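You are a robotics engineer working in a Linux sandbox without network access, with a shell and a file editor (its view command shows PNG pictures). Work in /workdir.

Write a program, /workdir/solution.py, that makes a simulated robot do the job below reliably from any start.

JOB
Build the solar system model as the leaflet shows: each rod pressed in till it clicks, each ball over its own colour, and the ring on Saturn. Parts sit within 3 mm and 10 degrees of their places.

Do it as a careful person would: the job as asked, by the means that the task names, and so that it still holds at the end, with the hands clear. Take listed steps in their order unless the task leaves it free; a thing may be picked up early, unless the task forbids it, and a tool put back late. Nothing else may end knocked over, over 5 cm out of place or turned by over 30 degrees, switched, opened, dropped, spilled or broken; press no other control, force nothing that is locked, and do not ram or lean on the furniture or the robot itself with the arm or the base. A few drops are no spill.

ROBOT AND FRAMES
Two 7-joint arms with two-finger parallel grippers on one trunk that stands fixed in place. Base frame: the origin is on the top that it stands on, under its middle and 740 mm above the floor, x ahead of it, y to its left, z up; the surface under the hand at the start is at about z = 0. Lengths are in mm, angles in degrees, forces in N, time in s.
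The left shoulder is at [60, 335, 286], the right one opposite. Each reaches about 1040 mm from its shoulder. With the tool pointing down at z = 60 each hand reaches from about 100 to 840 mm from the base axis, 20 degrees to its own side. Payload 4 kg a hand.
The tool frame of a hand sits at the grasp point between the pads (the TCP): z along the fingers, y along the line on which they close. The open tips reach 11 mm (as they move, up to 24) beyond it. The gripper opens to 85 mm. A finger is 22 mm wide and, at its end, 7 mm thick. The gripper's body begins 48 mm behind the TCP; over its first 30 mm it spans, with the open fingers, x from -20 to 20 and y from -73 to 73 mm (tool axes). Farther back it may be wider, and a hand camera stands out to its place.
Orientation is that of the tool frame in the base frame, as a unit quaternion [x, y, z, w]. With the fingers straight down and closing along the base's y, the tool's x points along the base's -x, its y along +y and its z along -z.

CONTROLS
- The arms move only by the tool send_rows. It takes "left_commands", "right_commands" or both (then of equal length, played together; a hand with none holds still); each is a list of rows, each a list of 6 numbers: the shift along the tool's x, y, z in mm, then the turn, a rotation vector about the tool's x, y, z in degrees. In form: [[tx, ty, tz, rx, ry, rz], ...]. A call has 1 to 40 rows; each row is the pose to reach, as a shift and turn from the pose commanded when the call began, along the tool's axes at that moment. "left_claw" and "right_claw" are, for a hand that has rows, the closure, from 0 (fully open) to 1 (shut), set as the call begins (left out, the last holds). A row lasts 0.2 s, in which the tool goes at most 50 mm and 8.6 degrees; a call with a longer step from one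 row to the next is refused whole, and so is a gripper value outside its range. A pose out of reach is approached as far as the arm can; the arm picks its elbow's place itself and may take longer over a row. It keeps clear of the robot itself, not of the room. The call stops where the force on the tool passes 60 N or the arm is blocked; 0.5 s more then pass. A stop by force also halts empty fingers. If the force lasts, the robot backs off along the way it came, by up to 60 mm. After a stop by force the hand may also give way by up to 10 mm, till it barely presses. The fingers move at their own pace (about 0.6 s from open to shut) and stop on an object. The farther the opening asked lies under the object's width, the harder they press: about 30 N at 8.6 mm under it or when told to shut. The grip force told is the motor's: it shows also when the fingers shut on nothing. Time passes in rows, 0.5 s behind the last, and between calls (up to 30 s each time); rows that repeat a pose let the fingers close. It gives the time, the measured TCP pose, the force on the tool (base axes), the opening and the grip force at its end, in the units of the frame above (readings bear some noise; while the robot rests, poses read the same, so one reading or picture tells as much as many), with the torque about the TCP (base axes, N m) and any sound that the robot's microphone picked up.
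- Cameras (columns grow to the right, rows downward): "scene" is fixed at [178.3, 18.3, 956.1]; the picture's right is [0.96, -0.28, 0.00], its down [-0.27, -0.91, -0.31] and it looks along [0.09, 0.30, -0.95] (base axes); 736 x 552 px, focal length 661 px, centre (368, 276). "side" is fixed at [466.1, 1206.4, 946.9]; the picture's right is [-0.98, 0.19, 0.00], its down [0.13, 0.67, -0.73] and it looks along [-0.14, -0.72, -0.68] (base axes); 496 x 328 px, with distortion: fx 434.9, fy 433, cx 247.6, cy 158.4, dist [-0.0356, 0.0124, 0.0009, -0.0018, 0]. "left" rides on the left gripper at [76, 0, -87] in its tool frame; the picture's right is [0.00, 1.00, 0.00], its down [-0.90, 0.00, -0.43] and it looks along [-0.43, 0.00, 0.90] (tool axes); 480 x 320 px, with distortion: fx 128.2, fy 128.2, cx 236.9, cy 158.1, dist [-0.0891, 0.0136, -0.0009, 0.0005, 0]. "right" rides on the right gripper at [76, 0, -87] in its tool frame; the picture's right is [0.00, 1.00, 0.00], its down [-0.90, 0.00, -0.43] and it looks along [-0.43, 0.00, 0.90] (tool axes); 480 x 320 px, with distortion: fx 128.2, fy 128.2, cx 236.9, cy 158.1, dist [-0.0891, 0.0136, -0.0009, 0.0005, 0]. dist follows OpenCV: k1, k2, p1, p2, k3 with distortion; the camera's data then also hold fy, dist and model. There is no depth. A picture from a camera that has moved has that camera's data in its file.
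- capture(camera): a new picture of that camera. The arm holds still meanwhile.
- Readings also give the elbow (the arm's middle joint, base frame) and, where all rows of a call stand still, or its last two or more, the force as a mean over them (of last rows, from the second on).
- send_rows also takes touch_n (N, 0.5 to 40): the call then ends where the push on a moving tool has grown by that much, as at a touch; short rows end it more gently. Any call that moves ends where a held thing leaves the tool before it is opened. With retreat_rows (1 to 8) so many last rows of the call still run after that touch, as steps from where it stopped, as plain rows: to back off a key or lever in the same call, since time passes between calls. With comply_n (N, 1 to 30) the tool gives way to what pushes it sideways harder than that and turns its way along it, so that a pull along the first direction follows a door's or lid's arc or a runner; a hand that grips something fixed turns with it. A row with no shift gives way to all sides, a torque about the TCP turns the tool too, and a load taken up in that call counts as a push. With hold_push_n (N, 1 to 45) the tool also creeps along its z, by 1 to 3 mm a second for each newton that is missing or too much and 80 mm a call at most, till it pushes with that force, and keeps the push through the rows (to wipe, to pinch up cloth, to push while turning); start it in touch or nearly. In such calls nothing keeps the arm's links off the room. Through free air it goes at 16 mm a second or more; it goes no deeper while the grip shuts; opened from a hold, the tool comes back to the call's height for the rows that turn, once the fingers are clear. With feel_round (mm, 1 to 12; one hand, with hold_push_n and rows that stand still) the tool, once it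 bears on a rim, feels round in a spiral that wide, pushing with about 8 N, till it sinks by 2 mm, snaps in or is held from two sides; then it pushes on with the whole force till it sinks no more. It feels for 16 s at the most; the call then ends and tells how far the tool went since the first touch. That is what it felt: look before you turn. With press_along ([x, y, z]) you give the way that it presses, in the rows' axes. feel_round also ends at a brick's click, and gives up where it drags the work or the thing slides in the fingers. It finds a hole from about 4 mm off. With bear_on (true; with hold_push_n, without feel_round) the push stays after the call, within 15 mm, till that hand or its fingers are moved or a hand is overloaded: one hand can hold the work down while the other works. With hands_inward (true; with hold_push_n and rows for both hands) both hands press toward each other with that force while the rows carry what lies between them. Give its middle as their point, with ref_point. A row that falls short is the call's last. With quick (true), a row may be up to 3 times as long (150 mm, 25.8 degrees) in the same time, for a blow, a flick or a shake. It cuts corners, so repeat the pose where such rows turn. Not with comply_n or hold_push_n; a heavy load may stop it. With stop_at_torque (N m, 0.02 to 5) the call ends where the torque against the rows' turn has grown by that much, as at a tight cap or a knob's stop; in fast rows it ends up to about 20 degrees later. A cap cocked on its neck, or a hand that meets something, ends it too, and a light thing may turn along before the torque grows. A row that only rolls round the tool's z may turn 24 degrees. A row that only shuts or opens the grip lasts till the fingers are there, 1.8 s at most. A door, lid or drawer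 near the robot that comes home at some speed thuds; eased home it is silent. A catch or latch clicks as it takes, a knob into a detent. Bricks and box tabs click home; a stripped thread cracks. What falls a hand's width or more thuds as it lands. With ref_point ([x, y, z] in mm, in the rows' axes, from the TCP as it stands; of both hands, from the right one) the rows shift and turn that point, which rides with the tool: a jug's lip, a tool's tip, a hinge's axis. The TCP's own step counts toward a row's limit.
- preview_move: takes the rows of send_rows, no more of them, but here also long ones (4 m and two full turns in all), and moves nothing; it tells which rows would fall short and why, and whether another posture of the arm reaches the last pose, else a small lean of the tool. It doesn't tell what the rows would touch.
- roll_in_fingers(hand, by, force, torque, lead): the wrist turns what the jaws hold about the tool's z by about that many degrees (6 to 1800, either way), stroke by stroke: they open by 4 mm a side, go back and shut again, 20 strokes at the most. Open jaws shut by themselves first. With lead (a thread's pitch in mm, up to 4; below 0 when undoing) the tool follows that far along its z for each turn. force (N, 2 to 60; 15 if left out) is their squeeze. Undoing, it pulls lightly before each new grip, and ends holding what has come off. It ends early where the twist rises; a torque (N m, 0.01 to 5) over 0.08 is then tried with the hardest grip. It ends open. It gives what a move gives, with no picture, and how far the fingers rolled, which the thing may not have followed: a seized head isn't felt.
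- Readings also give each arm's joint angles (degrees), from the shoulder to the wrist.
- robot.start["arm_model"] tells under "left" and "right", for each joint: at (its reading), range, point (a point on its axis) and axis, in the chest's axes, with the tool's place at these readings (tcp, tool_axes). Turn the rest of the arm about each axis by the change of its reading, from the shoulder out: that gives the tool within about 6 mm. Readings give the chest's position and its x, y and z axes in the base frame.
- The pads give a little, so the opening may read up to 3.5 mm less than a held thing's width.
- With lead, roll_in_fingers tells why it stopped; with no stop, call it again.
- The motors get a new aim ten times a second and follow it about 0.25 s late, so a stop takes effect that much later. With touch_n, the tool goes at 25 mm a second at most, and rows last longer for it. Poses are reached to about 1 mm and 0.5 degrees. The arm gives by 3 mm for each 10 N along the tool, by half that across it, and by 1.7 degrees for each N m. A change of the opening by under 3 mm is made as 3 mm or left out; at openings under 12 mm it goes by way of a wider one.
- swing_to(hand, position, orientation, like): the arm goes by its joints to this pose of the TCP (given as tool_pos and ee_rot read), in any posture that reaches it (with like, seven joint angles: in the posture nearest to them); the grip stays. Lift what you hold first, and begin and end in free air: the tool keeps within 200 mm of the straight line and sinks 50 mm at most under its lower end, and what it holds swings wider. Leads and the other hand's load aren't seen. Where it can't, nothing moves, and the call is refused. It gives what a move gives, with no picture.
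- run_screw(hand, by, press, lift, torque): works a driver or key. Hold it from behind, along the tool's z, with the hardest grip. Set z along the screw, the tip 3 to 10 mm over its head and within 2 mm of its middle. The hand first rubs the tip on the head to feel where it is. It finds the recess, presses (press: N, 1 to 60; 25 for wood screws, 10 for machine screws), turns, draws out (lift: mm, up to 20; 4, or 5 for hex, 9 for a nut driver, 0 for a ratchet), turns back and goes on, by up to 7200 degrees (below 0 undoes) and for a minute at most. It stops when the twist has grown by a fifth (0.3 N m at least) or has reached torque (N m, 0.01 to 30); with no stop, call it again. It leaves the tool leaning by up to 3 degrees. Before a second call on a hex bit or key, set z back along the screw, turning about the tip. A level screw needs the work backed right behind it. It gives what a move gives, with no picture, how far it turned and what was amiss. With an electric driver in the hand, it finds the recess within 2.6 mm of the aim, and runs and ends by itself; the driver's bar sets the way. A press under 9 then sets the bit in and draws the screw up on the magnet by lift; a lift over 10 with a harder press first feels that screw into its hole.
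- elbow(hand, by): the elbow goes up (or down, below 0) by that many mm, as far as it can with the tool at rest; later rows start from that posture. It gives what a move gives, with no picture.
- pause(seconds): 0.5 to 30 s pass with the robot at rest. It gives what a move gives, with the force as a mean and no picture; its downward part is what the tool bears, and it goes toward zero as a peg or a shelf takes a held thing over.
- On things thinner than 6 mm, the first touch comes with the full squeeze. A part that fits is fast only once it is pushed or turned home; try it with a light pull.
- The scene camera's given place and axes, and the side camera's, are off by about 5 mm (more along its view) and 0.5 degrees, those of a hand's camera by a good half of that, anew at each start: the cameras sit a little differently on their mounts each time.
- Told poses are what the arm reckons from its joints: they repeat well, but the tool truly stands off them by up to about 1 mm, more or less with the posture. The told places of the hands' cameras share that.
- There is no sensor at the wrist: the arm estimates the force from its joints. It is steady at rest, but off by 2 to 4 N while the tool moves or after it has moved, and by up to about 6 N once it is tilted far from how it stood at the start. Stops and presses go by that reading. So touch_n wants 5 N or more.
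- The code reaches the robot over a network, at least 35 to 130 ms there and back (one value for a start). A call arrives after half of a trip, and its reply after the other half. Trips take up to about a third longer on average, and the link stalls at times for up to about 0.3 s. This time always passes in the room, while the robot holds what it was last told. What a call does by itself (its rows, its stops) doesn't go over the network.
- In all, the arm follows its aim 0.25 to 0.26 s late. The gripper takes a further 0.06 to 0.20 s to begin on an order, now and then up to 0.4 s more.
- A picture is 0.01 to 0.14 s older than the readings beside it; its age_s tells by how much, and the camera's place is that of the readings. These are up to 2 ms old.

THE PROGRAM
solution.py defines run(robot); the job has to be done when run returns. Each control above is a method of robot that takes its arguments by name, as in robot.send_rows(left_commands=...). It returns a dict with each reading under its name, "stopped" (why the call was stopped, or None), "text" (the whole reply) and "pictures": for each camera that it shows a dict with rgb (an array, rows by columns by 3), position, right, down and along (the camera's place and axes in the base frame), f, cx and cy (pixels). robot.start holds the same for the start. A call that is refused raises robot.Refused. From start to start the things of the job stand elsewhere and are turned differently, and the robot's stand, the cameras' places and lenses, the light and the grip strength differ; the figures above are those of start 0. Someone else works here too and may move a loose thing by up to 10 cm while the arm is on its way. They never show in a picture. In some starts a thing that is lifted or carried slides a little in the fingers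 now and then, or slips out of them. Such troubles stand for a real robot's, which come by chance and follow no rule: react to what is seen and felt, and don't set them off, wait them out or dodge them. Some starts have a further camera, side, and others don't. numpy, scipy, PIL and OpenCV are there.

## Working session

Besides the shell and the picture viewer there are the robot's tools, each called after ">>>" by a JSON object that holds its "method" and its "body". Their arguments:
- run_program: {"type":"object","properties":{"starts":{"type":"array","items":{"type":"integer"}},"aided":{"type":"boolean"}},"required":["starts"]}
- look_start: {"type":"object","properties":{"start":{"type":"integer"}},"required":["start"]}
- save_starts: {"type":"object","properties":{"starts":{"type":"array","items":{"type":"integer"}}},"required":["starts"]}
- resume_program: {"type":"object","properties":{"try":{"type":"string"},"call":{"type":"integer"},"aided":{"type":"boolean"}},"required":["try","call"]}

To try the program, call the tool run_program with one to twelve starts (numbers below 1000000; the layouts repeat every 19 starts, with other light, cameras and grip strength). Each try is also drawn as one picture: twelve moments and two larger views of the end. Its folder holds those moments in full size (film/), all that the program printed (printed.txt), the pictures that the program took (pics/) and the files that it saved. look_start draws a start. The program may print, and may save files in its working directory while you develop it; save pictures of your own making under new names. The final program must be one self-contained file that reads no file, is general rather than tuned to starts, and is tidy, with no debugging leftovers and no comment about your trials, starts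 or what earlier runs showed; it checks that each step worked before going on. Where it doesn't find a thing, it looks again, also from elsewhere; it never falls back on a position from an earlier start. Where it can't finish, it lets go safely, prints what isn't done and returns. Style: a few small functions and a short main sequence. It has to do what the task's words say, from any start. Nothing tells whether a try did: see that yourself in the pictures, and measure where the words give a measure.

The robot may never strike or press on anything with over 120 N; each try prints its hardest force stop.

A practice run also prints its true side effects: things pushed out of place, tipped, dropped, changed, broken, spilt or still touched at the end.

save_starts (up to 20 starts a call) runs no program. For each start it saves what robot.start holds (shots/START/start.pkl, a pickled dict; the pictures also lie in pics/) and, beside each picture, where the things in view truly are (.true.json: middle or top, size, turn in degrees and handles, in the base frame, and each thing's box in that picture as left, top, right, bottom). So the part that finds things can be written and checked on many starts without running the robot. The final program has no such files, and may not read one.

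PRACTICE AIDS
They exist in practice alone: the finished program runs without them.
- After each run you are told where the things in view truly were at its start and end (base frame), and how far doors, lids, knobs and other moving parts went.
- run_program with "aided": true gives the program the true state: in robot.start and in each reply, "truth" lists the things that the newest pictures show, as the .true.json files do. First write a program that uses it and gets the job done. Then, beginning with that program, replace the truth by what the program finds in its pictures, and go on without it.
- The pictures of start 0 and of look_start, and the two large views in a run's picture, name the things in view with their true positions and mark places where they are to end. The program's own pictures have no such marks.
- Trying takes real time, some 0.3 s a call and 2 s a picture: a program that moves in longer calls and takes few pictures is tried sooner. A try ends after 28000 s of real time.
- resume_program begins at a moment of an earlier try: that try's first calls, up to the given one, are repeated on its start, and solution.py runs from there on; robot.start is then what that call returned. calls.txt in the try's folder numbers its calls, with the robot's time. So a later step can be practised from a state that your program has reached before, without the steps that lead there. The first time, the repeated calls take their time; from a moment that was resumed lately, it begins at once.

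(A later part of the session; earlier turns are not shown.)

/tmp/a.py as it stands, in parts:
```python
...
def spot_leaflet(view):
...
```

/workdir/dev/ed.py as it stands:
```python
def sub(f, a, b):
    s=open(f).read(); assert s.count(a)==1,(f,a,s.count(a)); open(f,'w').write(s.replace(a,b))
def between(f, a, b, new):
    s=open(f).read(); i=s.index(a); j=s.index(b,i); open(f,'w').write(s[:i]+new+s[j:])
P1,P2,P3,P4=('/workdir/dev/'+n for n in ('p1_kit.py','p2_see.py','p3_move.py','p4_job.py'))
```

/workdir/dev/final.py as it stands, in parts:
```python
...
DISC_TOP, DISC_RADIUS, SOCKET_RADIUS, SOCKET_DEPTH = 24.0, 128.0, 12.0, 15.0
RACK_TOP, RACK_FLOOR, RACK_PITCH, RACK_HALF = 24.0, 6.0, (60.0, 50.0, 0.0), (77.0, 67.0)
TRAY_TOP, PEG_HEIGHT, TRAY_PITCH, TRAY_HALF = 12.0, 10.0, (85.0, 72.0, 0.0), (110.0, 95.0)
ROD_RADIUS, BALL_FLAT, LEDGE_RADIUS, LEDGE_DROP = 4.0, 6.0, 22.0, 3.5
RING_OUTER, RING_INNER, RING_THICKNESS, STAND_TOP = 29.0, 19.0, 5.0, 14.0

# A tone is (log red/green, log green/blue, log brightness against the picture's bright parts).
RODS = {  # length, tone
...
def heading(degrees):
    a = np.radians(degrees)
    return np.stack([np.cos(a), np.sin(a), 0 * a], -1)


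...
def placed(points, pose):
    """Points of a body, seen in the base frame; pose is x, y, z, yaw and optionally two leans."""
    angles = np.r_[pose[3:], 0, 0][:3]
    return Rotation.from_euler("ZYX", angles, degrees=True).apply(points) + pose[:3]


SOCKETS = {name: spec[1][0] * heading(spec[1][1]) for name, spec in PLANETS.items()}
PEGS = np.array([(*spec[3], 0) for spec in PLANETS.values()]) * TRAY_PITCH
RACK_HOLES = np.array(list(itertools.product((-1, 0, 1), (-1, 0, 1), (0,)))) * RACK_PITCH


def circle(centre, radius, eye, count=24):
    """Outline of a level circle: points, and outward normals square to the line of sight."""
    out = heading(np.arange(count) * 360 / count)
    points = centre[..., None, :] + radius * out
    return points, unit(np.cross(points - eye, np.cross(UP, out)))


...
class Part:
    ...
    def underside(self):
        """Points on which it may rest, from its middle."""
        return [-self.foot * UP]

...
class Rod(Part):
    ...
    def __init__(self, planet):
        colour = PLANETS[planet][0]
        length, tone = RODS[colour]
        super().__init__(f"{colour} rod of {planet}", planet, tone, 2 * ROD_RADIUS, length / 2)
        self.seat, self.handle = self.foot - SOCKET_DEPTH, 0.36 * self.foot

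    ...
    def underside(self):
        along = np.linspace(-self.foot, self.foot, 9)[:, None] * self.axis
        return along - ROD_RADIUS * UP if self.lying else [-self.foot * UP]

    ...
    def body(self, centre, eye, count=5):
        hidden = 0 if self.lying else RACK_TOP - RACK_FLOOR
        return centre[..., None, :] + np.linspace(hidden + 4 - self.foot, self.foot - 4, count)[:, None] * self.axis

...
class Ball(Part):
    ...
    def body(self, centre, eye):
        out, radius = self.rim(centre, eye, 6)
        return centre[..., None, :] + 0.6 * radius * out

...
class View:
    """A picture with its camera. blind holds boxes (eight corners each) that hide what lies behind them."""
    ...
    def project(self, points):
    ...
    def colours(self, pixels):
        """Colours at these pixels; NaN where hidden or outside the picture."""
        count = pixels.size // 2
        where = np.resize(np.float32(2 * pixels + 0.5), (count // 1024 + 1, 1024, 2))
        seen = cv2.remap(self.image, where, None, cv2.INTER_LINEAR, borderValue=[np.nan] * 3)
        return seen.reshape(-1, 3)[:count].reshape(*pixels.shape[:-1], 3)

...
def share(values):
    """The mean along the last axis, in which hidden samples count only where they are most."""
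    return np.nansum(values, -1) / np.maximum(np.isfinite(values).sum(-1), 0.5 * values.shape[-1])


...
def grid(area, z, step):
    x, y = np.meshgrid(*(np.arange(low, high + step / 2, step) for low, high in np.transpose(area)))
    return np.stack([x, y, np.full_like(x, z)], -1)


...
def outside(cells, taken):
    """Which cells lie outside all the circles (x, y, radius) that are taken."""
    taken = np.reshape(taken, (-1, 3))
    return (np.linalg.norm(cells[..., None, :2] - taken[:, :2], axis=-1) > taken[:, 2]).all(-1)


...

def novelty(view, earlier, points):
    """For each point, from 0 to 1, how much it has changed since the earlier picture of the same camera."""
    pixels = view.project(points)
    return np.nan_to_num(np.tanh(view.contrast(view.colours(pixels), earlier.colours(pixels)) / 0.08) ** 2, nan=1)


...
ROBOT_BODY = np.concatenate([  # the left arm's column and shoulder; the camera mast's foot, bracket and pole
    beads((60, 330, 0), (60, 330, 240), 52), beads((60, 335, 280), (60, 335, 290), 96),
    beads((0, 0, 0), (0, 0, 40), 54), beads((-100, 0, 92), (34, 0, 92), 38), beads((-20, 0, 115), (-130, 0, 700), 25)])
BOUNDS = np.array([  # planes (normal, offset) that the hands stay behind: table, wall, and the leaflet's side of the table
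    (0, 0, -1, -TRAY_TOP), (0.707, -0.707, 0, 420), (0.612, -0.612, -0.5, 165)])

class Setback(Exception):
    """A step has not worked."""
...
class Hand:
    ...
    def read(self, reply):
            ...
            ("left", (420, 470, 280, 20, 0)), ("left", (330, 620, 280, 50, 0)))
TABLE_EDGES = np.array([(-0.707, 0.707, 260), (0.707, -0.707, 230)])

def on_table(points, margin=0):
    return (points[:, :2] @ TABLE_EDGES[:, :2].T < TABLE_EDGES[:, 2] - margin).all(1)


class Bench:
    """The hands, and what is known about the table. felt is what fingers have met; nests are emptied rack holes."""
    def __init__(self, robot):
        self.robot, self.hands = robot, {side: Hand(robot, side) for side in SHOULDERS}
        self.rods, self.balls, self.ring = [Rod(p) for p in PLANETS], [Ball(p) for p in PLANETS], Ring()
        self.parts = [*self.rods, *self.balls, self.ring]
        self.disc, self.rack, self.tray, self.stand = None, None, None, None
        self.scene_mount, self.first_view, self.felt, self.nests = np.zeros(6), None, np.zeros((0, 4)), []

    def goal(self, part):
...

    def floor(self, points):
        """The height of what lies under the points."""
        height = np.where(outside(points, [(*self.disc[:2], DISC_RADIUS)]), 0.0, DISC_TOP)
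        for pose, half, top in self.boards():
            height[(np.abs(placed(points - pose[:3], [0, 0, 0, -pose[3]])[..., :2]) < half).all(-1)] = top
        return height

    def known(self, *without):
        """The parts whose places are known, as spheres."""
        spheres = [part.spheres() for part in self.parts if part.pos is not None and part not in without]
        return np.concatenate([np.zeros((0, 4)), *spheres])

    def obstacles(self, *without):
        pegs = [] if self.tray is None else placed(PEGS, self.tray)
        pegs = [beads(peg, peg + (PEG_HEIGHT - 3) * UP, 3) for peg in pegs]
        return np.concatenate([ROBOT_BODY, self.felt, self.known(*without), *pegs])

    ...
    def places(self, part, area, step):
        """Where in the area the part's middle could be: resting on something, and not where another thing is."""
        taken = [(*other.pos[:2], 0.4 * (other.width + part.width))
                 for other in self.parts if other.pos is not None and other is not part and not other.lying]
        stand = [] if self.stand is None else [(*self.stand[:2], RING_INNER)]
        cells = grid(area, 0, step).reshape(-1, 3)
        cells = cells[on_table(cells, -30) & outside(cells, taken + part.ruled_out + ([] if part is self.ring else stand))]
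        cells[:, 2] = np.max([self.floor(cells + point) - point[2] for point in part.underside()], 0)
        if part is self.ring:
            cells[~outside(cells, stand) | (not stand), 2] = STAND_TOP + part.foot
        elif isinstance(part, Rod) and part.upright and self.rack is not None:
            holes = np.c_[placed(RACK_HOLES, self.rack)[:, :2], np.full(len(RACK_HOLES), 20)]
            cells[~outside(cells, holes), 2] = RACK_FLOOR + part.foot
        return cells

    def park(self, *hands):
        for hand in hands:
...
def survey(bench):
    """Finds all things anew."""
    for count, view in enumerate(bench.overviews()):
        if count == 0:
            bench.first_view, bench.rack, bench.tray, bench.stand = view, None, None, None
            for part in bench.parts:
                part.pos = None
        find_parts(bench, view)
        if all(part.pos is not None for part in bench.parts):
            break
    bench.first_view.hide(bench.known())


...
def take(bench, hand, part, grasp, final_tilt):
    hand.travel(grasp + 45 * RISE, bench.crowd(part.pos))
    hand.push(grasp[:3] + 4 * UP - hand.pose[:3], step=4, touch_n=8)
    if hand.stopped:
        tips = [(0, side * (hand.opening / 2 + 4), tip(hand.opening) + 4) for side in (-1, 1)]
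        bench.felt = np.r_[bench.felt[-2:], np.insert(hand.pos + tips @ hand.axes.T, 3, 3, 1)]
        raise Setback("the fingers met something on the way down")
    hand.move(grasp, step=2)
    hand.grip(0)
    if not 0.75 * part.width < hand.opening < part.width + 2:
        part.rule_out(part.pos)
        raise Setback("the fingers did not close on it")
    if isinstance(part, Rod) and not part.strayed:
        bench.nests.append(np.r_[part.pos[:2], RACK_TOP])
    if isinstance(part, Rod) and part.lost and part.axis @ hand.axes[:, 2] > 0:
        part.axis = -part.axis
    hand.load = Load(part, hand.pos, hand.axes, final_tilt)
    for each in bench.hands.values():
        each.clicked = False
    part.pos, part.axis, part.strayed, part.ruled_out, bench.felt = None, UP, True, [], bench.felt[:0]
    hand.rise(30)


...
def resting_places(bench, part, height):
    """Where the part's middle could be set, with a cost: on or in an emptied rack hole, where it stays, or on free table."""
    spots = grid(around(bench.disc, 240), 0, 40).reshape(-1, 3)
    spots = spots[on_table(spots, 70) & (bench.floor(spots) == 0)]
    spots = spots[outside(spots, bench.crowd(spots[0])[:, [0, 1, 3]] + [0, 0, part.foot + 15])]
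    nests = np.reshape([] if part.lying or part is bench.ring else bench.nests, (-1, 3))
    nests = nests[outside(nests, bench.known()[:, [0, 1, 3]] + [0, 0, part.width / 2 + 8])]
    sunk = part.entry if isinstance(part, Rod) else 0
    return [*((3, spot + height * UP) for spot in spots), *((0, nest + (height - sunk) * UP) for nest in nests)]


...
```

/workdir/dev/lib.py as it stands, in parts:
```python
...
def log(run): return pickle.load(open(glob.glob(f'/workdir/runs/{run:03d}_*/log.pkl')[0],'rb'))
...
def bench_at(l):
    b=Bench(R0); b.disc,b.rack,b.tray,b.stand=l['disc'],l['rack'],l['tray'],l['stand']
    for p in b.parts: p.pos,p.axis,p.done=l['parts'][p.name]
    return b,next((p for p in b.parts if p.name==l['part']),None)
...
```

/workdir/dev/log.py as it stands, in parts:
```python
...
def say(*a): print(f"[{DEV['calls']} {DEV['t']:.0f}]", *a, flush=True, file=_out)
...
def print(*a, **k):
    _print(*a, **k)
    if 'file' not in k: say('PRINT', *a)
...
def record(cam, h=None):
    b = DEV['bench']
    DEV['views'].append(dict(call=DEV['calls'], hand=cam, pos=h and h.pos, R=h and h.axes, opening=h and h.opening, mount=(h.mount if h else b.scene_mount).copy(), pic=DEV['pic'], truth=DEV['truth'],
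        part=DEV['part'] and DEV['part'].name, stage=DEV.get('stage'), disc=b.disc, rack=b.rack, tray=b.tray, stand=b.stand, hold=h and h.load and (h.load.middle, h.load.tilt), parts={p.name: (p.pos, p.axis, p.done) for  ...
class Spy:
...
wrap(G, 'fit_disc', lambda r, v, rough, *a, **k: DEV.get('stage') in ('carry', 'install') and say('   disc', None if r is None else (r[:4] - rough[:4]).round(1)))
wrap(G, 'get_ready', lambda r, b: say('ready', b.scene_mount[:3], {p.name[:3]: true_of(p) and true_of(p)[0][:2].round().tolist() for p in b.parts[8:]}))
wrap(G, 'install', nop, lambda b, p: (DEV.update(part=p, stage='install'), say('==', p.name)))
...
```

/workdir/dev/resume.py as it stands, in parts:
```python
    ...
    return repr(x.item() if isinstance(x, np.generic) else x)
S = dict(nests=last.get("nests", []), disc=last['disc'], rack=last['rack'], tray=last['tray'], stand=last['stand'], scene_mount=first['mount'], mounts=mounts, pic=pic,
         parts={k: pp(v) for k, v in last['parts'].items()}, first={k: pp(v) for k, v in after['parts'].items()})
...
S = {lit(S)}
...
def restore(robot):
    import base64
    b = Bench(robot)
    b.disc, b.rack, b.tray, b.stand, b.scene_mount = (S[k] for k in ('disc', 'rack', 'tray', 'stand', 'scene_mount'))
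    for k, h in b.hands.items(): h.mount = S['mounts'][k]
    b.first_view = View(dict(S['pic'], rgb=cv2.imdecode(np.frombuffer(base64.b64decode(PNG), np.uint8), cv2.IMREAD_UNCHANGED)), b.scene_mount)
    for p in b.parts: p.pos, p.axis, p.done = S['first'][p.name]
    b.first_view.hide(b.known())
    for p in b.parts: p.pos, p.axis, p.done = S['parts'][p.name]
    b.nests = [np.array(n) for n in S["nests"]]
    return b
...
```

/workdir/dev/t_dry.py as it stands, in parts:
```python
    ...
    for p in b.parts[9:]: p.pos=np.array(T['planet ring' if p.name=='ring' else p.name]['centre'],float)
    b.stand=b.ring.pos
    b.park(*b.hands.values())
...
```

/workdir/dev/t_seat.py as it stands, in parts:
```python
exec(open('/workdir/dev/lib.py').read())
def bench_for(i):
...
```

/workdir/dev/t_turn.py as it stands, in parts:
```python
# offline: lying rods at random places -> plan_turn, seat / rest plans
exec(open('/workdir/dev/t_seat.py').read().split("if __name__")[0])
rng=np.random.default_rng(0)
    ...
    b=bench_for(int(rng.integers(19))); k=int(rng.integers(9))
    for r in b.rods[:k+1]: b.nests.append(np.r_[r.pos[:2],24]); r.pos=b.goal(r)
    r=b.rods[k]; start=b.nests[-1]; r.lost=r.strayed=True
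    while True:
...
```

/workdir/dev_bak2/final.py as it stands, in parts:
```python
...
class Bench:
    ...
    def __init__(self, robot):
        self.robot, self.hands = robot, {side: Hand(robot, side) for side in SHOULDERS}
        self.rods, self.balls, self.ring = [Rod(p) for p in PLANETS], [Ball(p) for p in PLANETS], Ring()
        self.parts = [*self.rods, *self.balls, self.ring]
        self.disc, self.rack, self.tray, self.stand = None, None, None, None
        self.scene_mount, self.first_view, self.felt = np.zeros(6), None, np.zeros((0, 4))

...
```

View /workdir/tmp/m1.png

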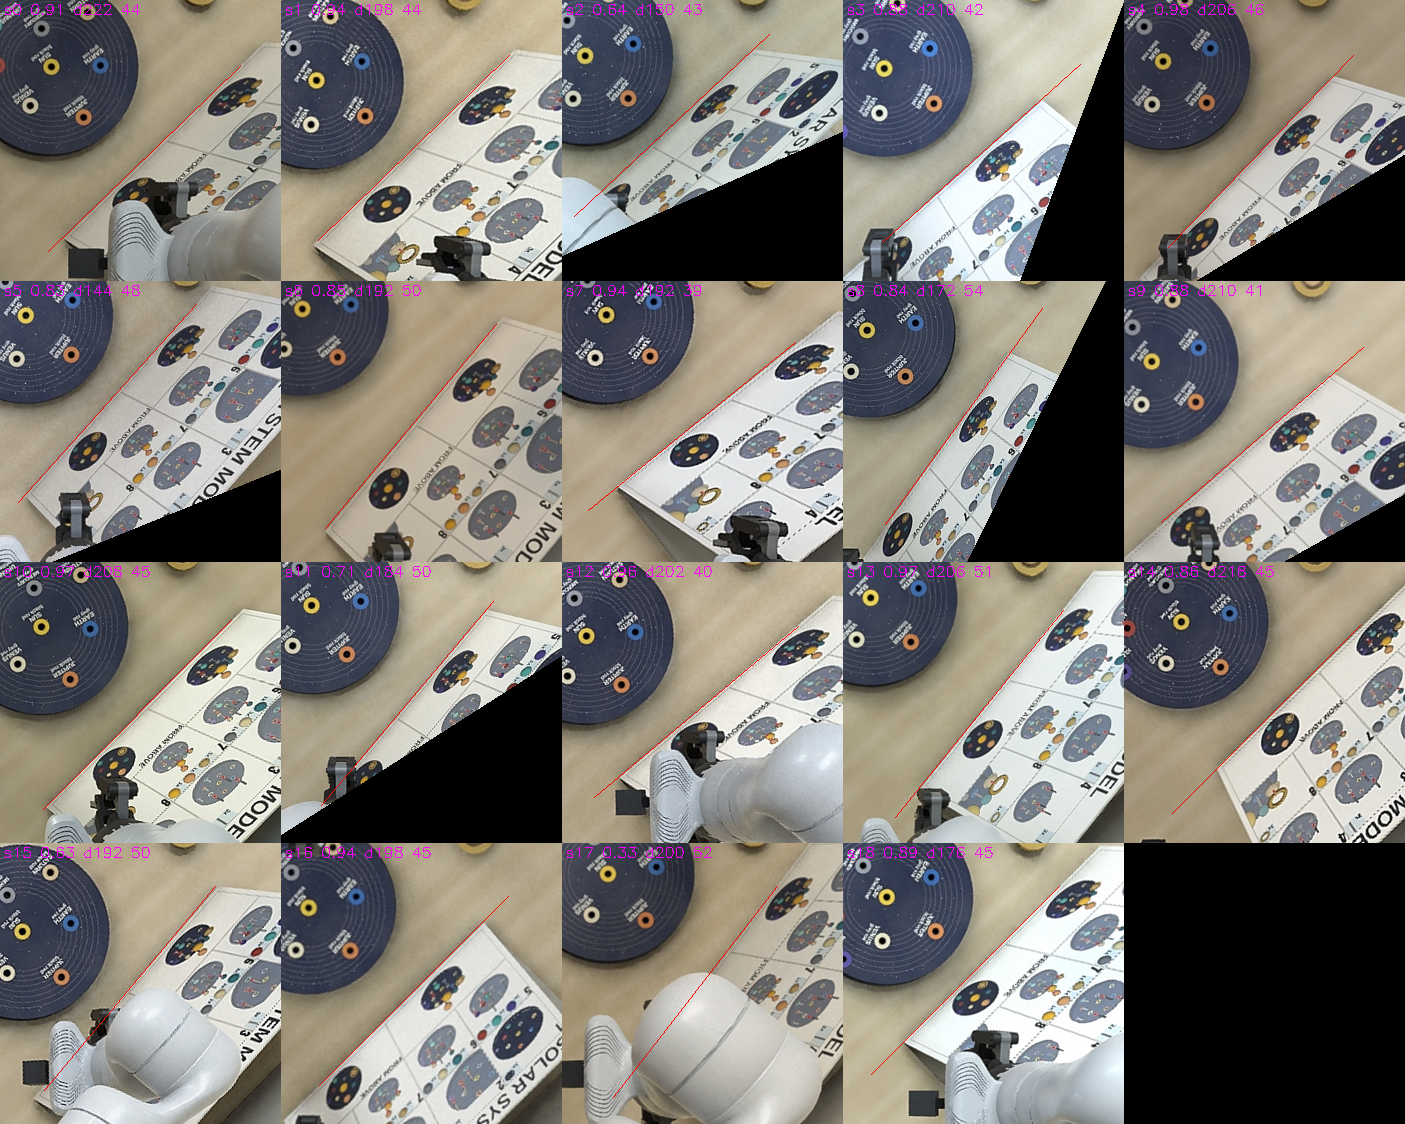

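```bash
cd /workdir; cat > /tmp/e.py <<'E'
exec(open('dev/ed.py').read())
sub(P1,'''RING_OUTER, RING_INNER, RING_THICKNESS, STAND_TOP = 29.0, 19.0, 5.0, 14.0
''','''RING_OUTER, RING_INNER, RING_THICKNESS, STAND_TOP = 29.0, 19.0, 5.0, 14.0
LEAFLET_REACH, LEAFLET_LENGTH, LEAFLET_SLOPE = 270.0, 300.0, 60.0
''')
sub(P2,'''def novelty(view''','''def spot_leaflet(view):
    """A pose on the leaflet's foot, x along it: the line beyond which the beige table turns into white paper."""
    poses = np.array([(*500 * heading(45) + away * heading(-45), yaw) for away in range(110, 260, 2) for yaw in range(28, 63)])
    foot = poses[:, None, :3] + np.linspace(-160, 140, 31)[:, None] * heading(poses[:, 3:])
    logs = [np.log(view.colours(view.project(foot + step * heading(poses[:, 3:] - 90))) + 15) for step in (-9, -3, 3, 7)]
    blue = np.array([each[..., 2] - each[..., 0] for each in logs])
    return poses[share(np.tanh((blue[2:].min(0) - blue[:2].max(0)) / 0.08)).argmax()]


def novelty(view''')
sub(P3,'''BOUNDS = np.array([  # planes (normal, offset) that the hands stay behind: table, wall, and the leaflet's side of the table
    (0, 0, -1, -TRAY_TOP), (0.707, -0.707, 0, 420), (0.612, -0.612, -0.5, 165)])''',
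'''BOUNDS = np.array([(0, 0, -1, -TRAY_TOP), (0.707, -0.707, 0, 420)])  # the table and the wall as planes (normal, offset)''')
sub(P4,"(0.707, -0.707, 230)])","(0.707, -0.707, 360)])")
sub(P4,'''    """The hands, and what is known about the table. felt is what fingers have met; nests are emptied rack holes."""''',
'''    """The hands, and what is known about the table. felt is what fingers have met."""''')
sub(P4,"self.disc, self.rack, self.tray, self.stand = None, None, None, None","self.disc, self.rack, self.tray, self.stand, self.leaflet = None, None, None, None, None")
sub(P4,"self.scene_mount, self.first_view, self.felt, self.nests = np.zeros(6), None, np.zeros((0, 4)), []","self.scene_mount, self.first_view, self.felt = np.zeros(6), None, np.zeros((0, 4))")
sub(P4,'''    def floor(self, points):''','''    def nests(self):
        """The rack's holes that rods have been drawn from."""
        return np.reshape([rod.nest for rod in self.rods if rod.nest is not None], (-1, 3))

    def floor(self, points):''')
sub(P4,'''        return np.concatenate([ROBOT_BODY, self.felt, self.known(*without), *pegs])''',
'''        leaflet = [] if self.leaflet is None else [np.insert(placed(LEAFLET, self.leaflet), 3, 60, 1)]
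        return np.concatenate([ROBOT_BODY, self.felt, self.known(*without), *pegs, *leaflet])''')
sub(P1,'''def circle(centre''','''LEAFLET = Rotation.from_euler("x", -LEAFLET_SLOPE, degrees=True).apply(list(itertools.product(  # spheres behind its face
    np.linspace(30 - LEAFLET_REACH, LEAFLET_REACH - 30, 11), np.linspace(0, 30 - LEAFLET_LENGTH, 7), [-54])))


def circle(centre''')
s=open(P1).read(); s=s.replace("* RACK_PITCH\n\n\nLEAFLET =","* RACK_PITCH\nLEAFLET ="); open(P1,'w').write(s)
between(P4,'        cells = grid(area, 0, step).reshape(-1, 3)\n        cells = cells[on_table','        return cells','''        cells = grid(area, 0, step).reshape(-1, 3)
        along, before, _ = relative(cells, self.leaflet).T
        cells = cells[on_table(cells, -30) & ((before > 2) | (abs(along) > LEAFLET_REACH - 60))]
        cells = cells[outside(cells, taken + part.ruled_out + ([] if part is self.ring else stand))]
        cells[:, 2] = np.max([self.floor(cells + point) - point[2] for point in part.underside()], 0)
        if part is self.ring:
            cells[~outside(cells, stand) | (not stand), 2] = STAND_TOP + part.foot
        elif isinstance(part, Rod) and part.upright and self.rack is not None:
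            holes, reach = (placed(RACK_HOLES, self.rack), 20) if part.nest is None else (self.nests(), 6)
            cells[~outside(cells, np.insert(holes[:, :2], 2, reach, 1)), 2] = RACK_FLOOR + part.foot
''')
sub(P1,'''SOCKETS = {name''','''def relative(points, pose):
    """Points of the base frame, seen from a level body."""
    return placed(points - pose[:3], [0, 0, 0, -pose[3]])


SOCKETS = {name''')
sub(P4,"height[(np.abs(placed(points - pose[:3], [0, 0, 0, -pose[3]])[..., :2]) < half).all(-1)] = top","height[(np.abs(relative(points, pose)[:, :2]) < half).all(1)] = top")
sub(P1,"self.seat, self.handle = self.foot - SOCKET_DEPTH, 0.36 * self.foot","self.seat, self.handle, self.nest = self.foot - SOCKET_DEPTH, 0.36 * self.foot, None")
sub(P4,'''    if isinstance(part, Rod) and not part.strayed:
        bench.nests.append(np.r_[part.pos[:2], RACK_TOP])''','''    if isinstance(part, Rod) and part.upright and abs(part.pos[2] - part.foot - RACK_FLOOR) < 3 and part.nest is None:
        part.nest = np.r_[part.pos[:2], RACK_TOP]''')
sub(P4,"    nests = np.reshape([] if part.lying or part is bench.ring else bench.nests, (-1, 3))\n","    nests = bench.nests()[:0] if part.lying or part is bench.ring else bench.nests()\n")
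sub(P4,'''        raise Setback("the fingers met something on the way down")''','''        part.pos = None if part.strayed else part.pos
        raise Setback("the fingers met something on the way down")''')
sub(P4,'''            bench.first_view, bench.rack, bench.tray, bench.stand = view, None, None, None
''','''            bench.first_view, bench.leaflet = view, spot_leaflet(view)
            bench.rack, bench.tray, bench.stand = None, None, None
''')
sub('dev/log.py',"nests=list(b.nests)","nests=[r.nest for r in b.rods], leaflet=b.leaflet")
sub('dev/log.py',"say('ready', b.scene_mount[:3],","say('ready', b.scene_mount[:3], b.leaflet,")
sub('dev/resume.py','S = dict(nests=last.get("nests", []),','S = dict(nests=last["nests"], leaflet=last["leaflet"],')
sub('dev/resume.py','    b.nests = [np.array(n) for n in S["nests"]]','    for r, n in zip(b.rods, S["nests"]): r.nest = n\n    b.leaflet = S["leaflet"]')
sub('dev/lib.py',"    for p in b.parts: p.pos,p.axis,p.done=l['parts'][p.name]","    b.leaflet=l.get('leaflet')\n    for p in b.parts: p.pos,p.axis,p.done=l['parts'][p.name]")
sub('dev/t_seat.py',"    b.stand=b.ring.pos","    b.stand=b.ring.pos; b.leaflet=spot_leaflet(View(s['pictures']['scene']))")
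sub('dev/t_dry.py',"    b.stand=b.ring.pos","    b.stand=b.ring.pos; b.leaflet=spot_leaflet(View(s['pictures']['scene']))")
sub('dev/t_turn.py',"b.nests.append(np.r_[r.pos[:2],24]); r.pos","r.nest=np.r_[r.pos[:2],24]; r.pos")
sub('dev/t_turn.py',"start=b.nests[-1]","start=r.nest")
E
python3 /tmp/e.py; sh dev/mk.sh; python3 -c "
exec(open('dev/lib.py').read()); print(LEAFLET[:7]); print(placed(LEAFLET,[528,230,0,45])[:7])"; (python3 dev/t_dry.py 0 1 2 3 4 5 6 7 8 > /tmp/d1.txt &  python3 dev/t_dry.py 9 10 11 12 13 14 15 16 17 18 > /tmp/d2.txt; wait); cat /tmp/d1.txt /tmp/d2.txt | cut -c1-200
```

```text
1325 dev/final.py
[[-240.   -46.8  -27. ]
 [-240.   -69.3   12. ]
 [-240.   -91.8   50.9]
 [-240.  -114.3   89.9]
 [-240.  -136.8  128.9]
 [-240.  -159.3  167.9]
 [-240.  -181.8  206.8]]
[[391.4  27.2 -27. ]
 [407.3  11.3  12. ]
 [423.2  -4.6  50.9]
 [439.1 -20.5  89.9]
 [455.  -36.4 128.9]
 [470.9 -52.3 167.9]
 [486.8 -68.2 206.8]]
0 swings 126 vias 7 bend 138.5 27s nep:r35 ura:r18 mar:r45 ear:r18 ven:r30 mer:r30 sat:r25 jup:r30 sun:r35
1 swings 124 vias 5 bend 141.2 25s nep:r35 ura:r30 mar:r35 ear:r18 ven:r30 mer:r30 sat:r25 jup:r30 sun:r30
2 swings 123 vias 4 bend 140.6 25s nep:r40 ura:r30 mar:r35 ear:r18 ven:r30 mer:r30 sat:r25 jup:r30 sun:r35
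   neptune ball r [ 49. 208.  98. 165.  40.]->[236. 247. 233.  30.  40.] loose 16@15 body 2@0 bounds 65
3 swings 125 vias 5 bend 139.9 25s nep:r35 ura:r30 mar:r35 ear:r18 ven:r25 mer:r35 sat:r25 jup:r30 sun:r35
4 swings 125 vias 4 bend 140.3 23s nep:r35 ura:r30 mar:r35 ear:l-10 ven:r18 mer:r30 sat:r25 jup:r30 sun:r35
5 swings 125 vias 8 bend 140.6 27s nep:r30 ura:r30 mar:r35 ear:r25 ven:r18 mer:r35 sat:r30 jup:r30 sun:r35
6 swings 129 vias 10 bend 141.1 31s nep:r35 ura:r18 mar:r35 ear:r18 ven:l-20 mer:r30 sat:r30 jup:r30 sun:r35
7 swings 126 vias 5 bend 140.5 24s nep:r35 ura:r30 mar:r35 ear:r25 ven:l-20 mer:r30 sat:r30 jup:r30 sun:r35
8 swings 128 vias 8 bend 141.1 28s nep:r35 ura:r30 mar:r40 ear:r18 ven:r30 mer:r30 sat:r25 jup:r30 sun:r35
9 swings 123 vias 4 bend 140.6 22s nep:r35 ura:r30 mar:r35 ear:r18 ven:r35 mer:r30 sat:r25 jup:r30 sun:r35
10 swings 125 vias 5 bend 141.8 25s nep:r35 ura:r30 mar:r35 ear:r18 ven:r30 mer:r30 sat:r25 jup:r30 sun:r35
11 swings 126 vias 5 bend 140.9 25s nep:r35 ura:r30 mar:r35 ear:r18 ven:l-20 mer:r35 sat:r30 jup:r30 sun:r35
12 swings 129 vias 10 bend 140.7 30s nep:r35 ura:r18 mar:r30 ear:r18 ven:r25 mer:r35 sat:r25 jup:r30 sun:r35
13 swings 125 vias 7 bend 140.4 25s nep:r35 ura:r30 mar:r35 ear:r25 ven:r30 mer:r35 sat:r30 jup:r30 sun:r35
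14 swings 126 vias 6 bend 140.2 26s nep:r35 ura:r30 mar:r35 ear:r18 ven:r18 mer:r30 sat:r30 jup:r30 sun:r35
15 swings 125 vias 6 bend 140.6 27s nep:r30 ura:r18 mar:r35 ear:r18 ven:r18 mer:r30 sat:r18 jup:r30 sun:r30
16 swings 127 vias 8 bend 141.2 27s nep:r35 ura:r30 mar:r35 ear:r18 ven:r30 mer:r35 sat:r25 jup:r30 sun:r35
17 swings 124 vias 7 bend 141.2 25s nep:r35 ura:r30 mar:r40 ear:r25 ven:r25 mer:r35 sat:r35 jup:r30 sun:r35
   neptune ball r [ 49. 208.  69. 158.  35.]->[228. 183. 250.  45.  35.] loose 7@8 body 10@0 bounds 58
18 swings 125 vias 4 bend 140.8 24s nep:r35 ura:r30 mar:r40 ear:r18 ven:l-20 mer:r30 sat:r30 jup:r30 sun:r35
   neptune ball r [ 48. 207.  69. 135.  35.]->[273. 241. 193.  22.  35.] loose 12@6 body 12@28 bounds 52
```

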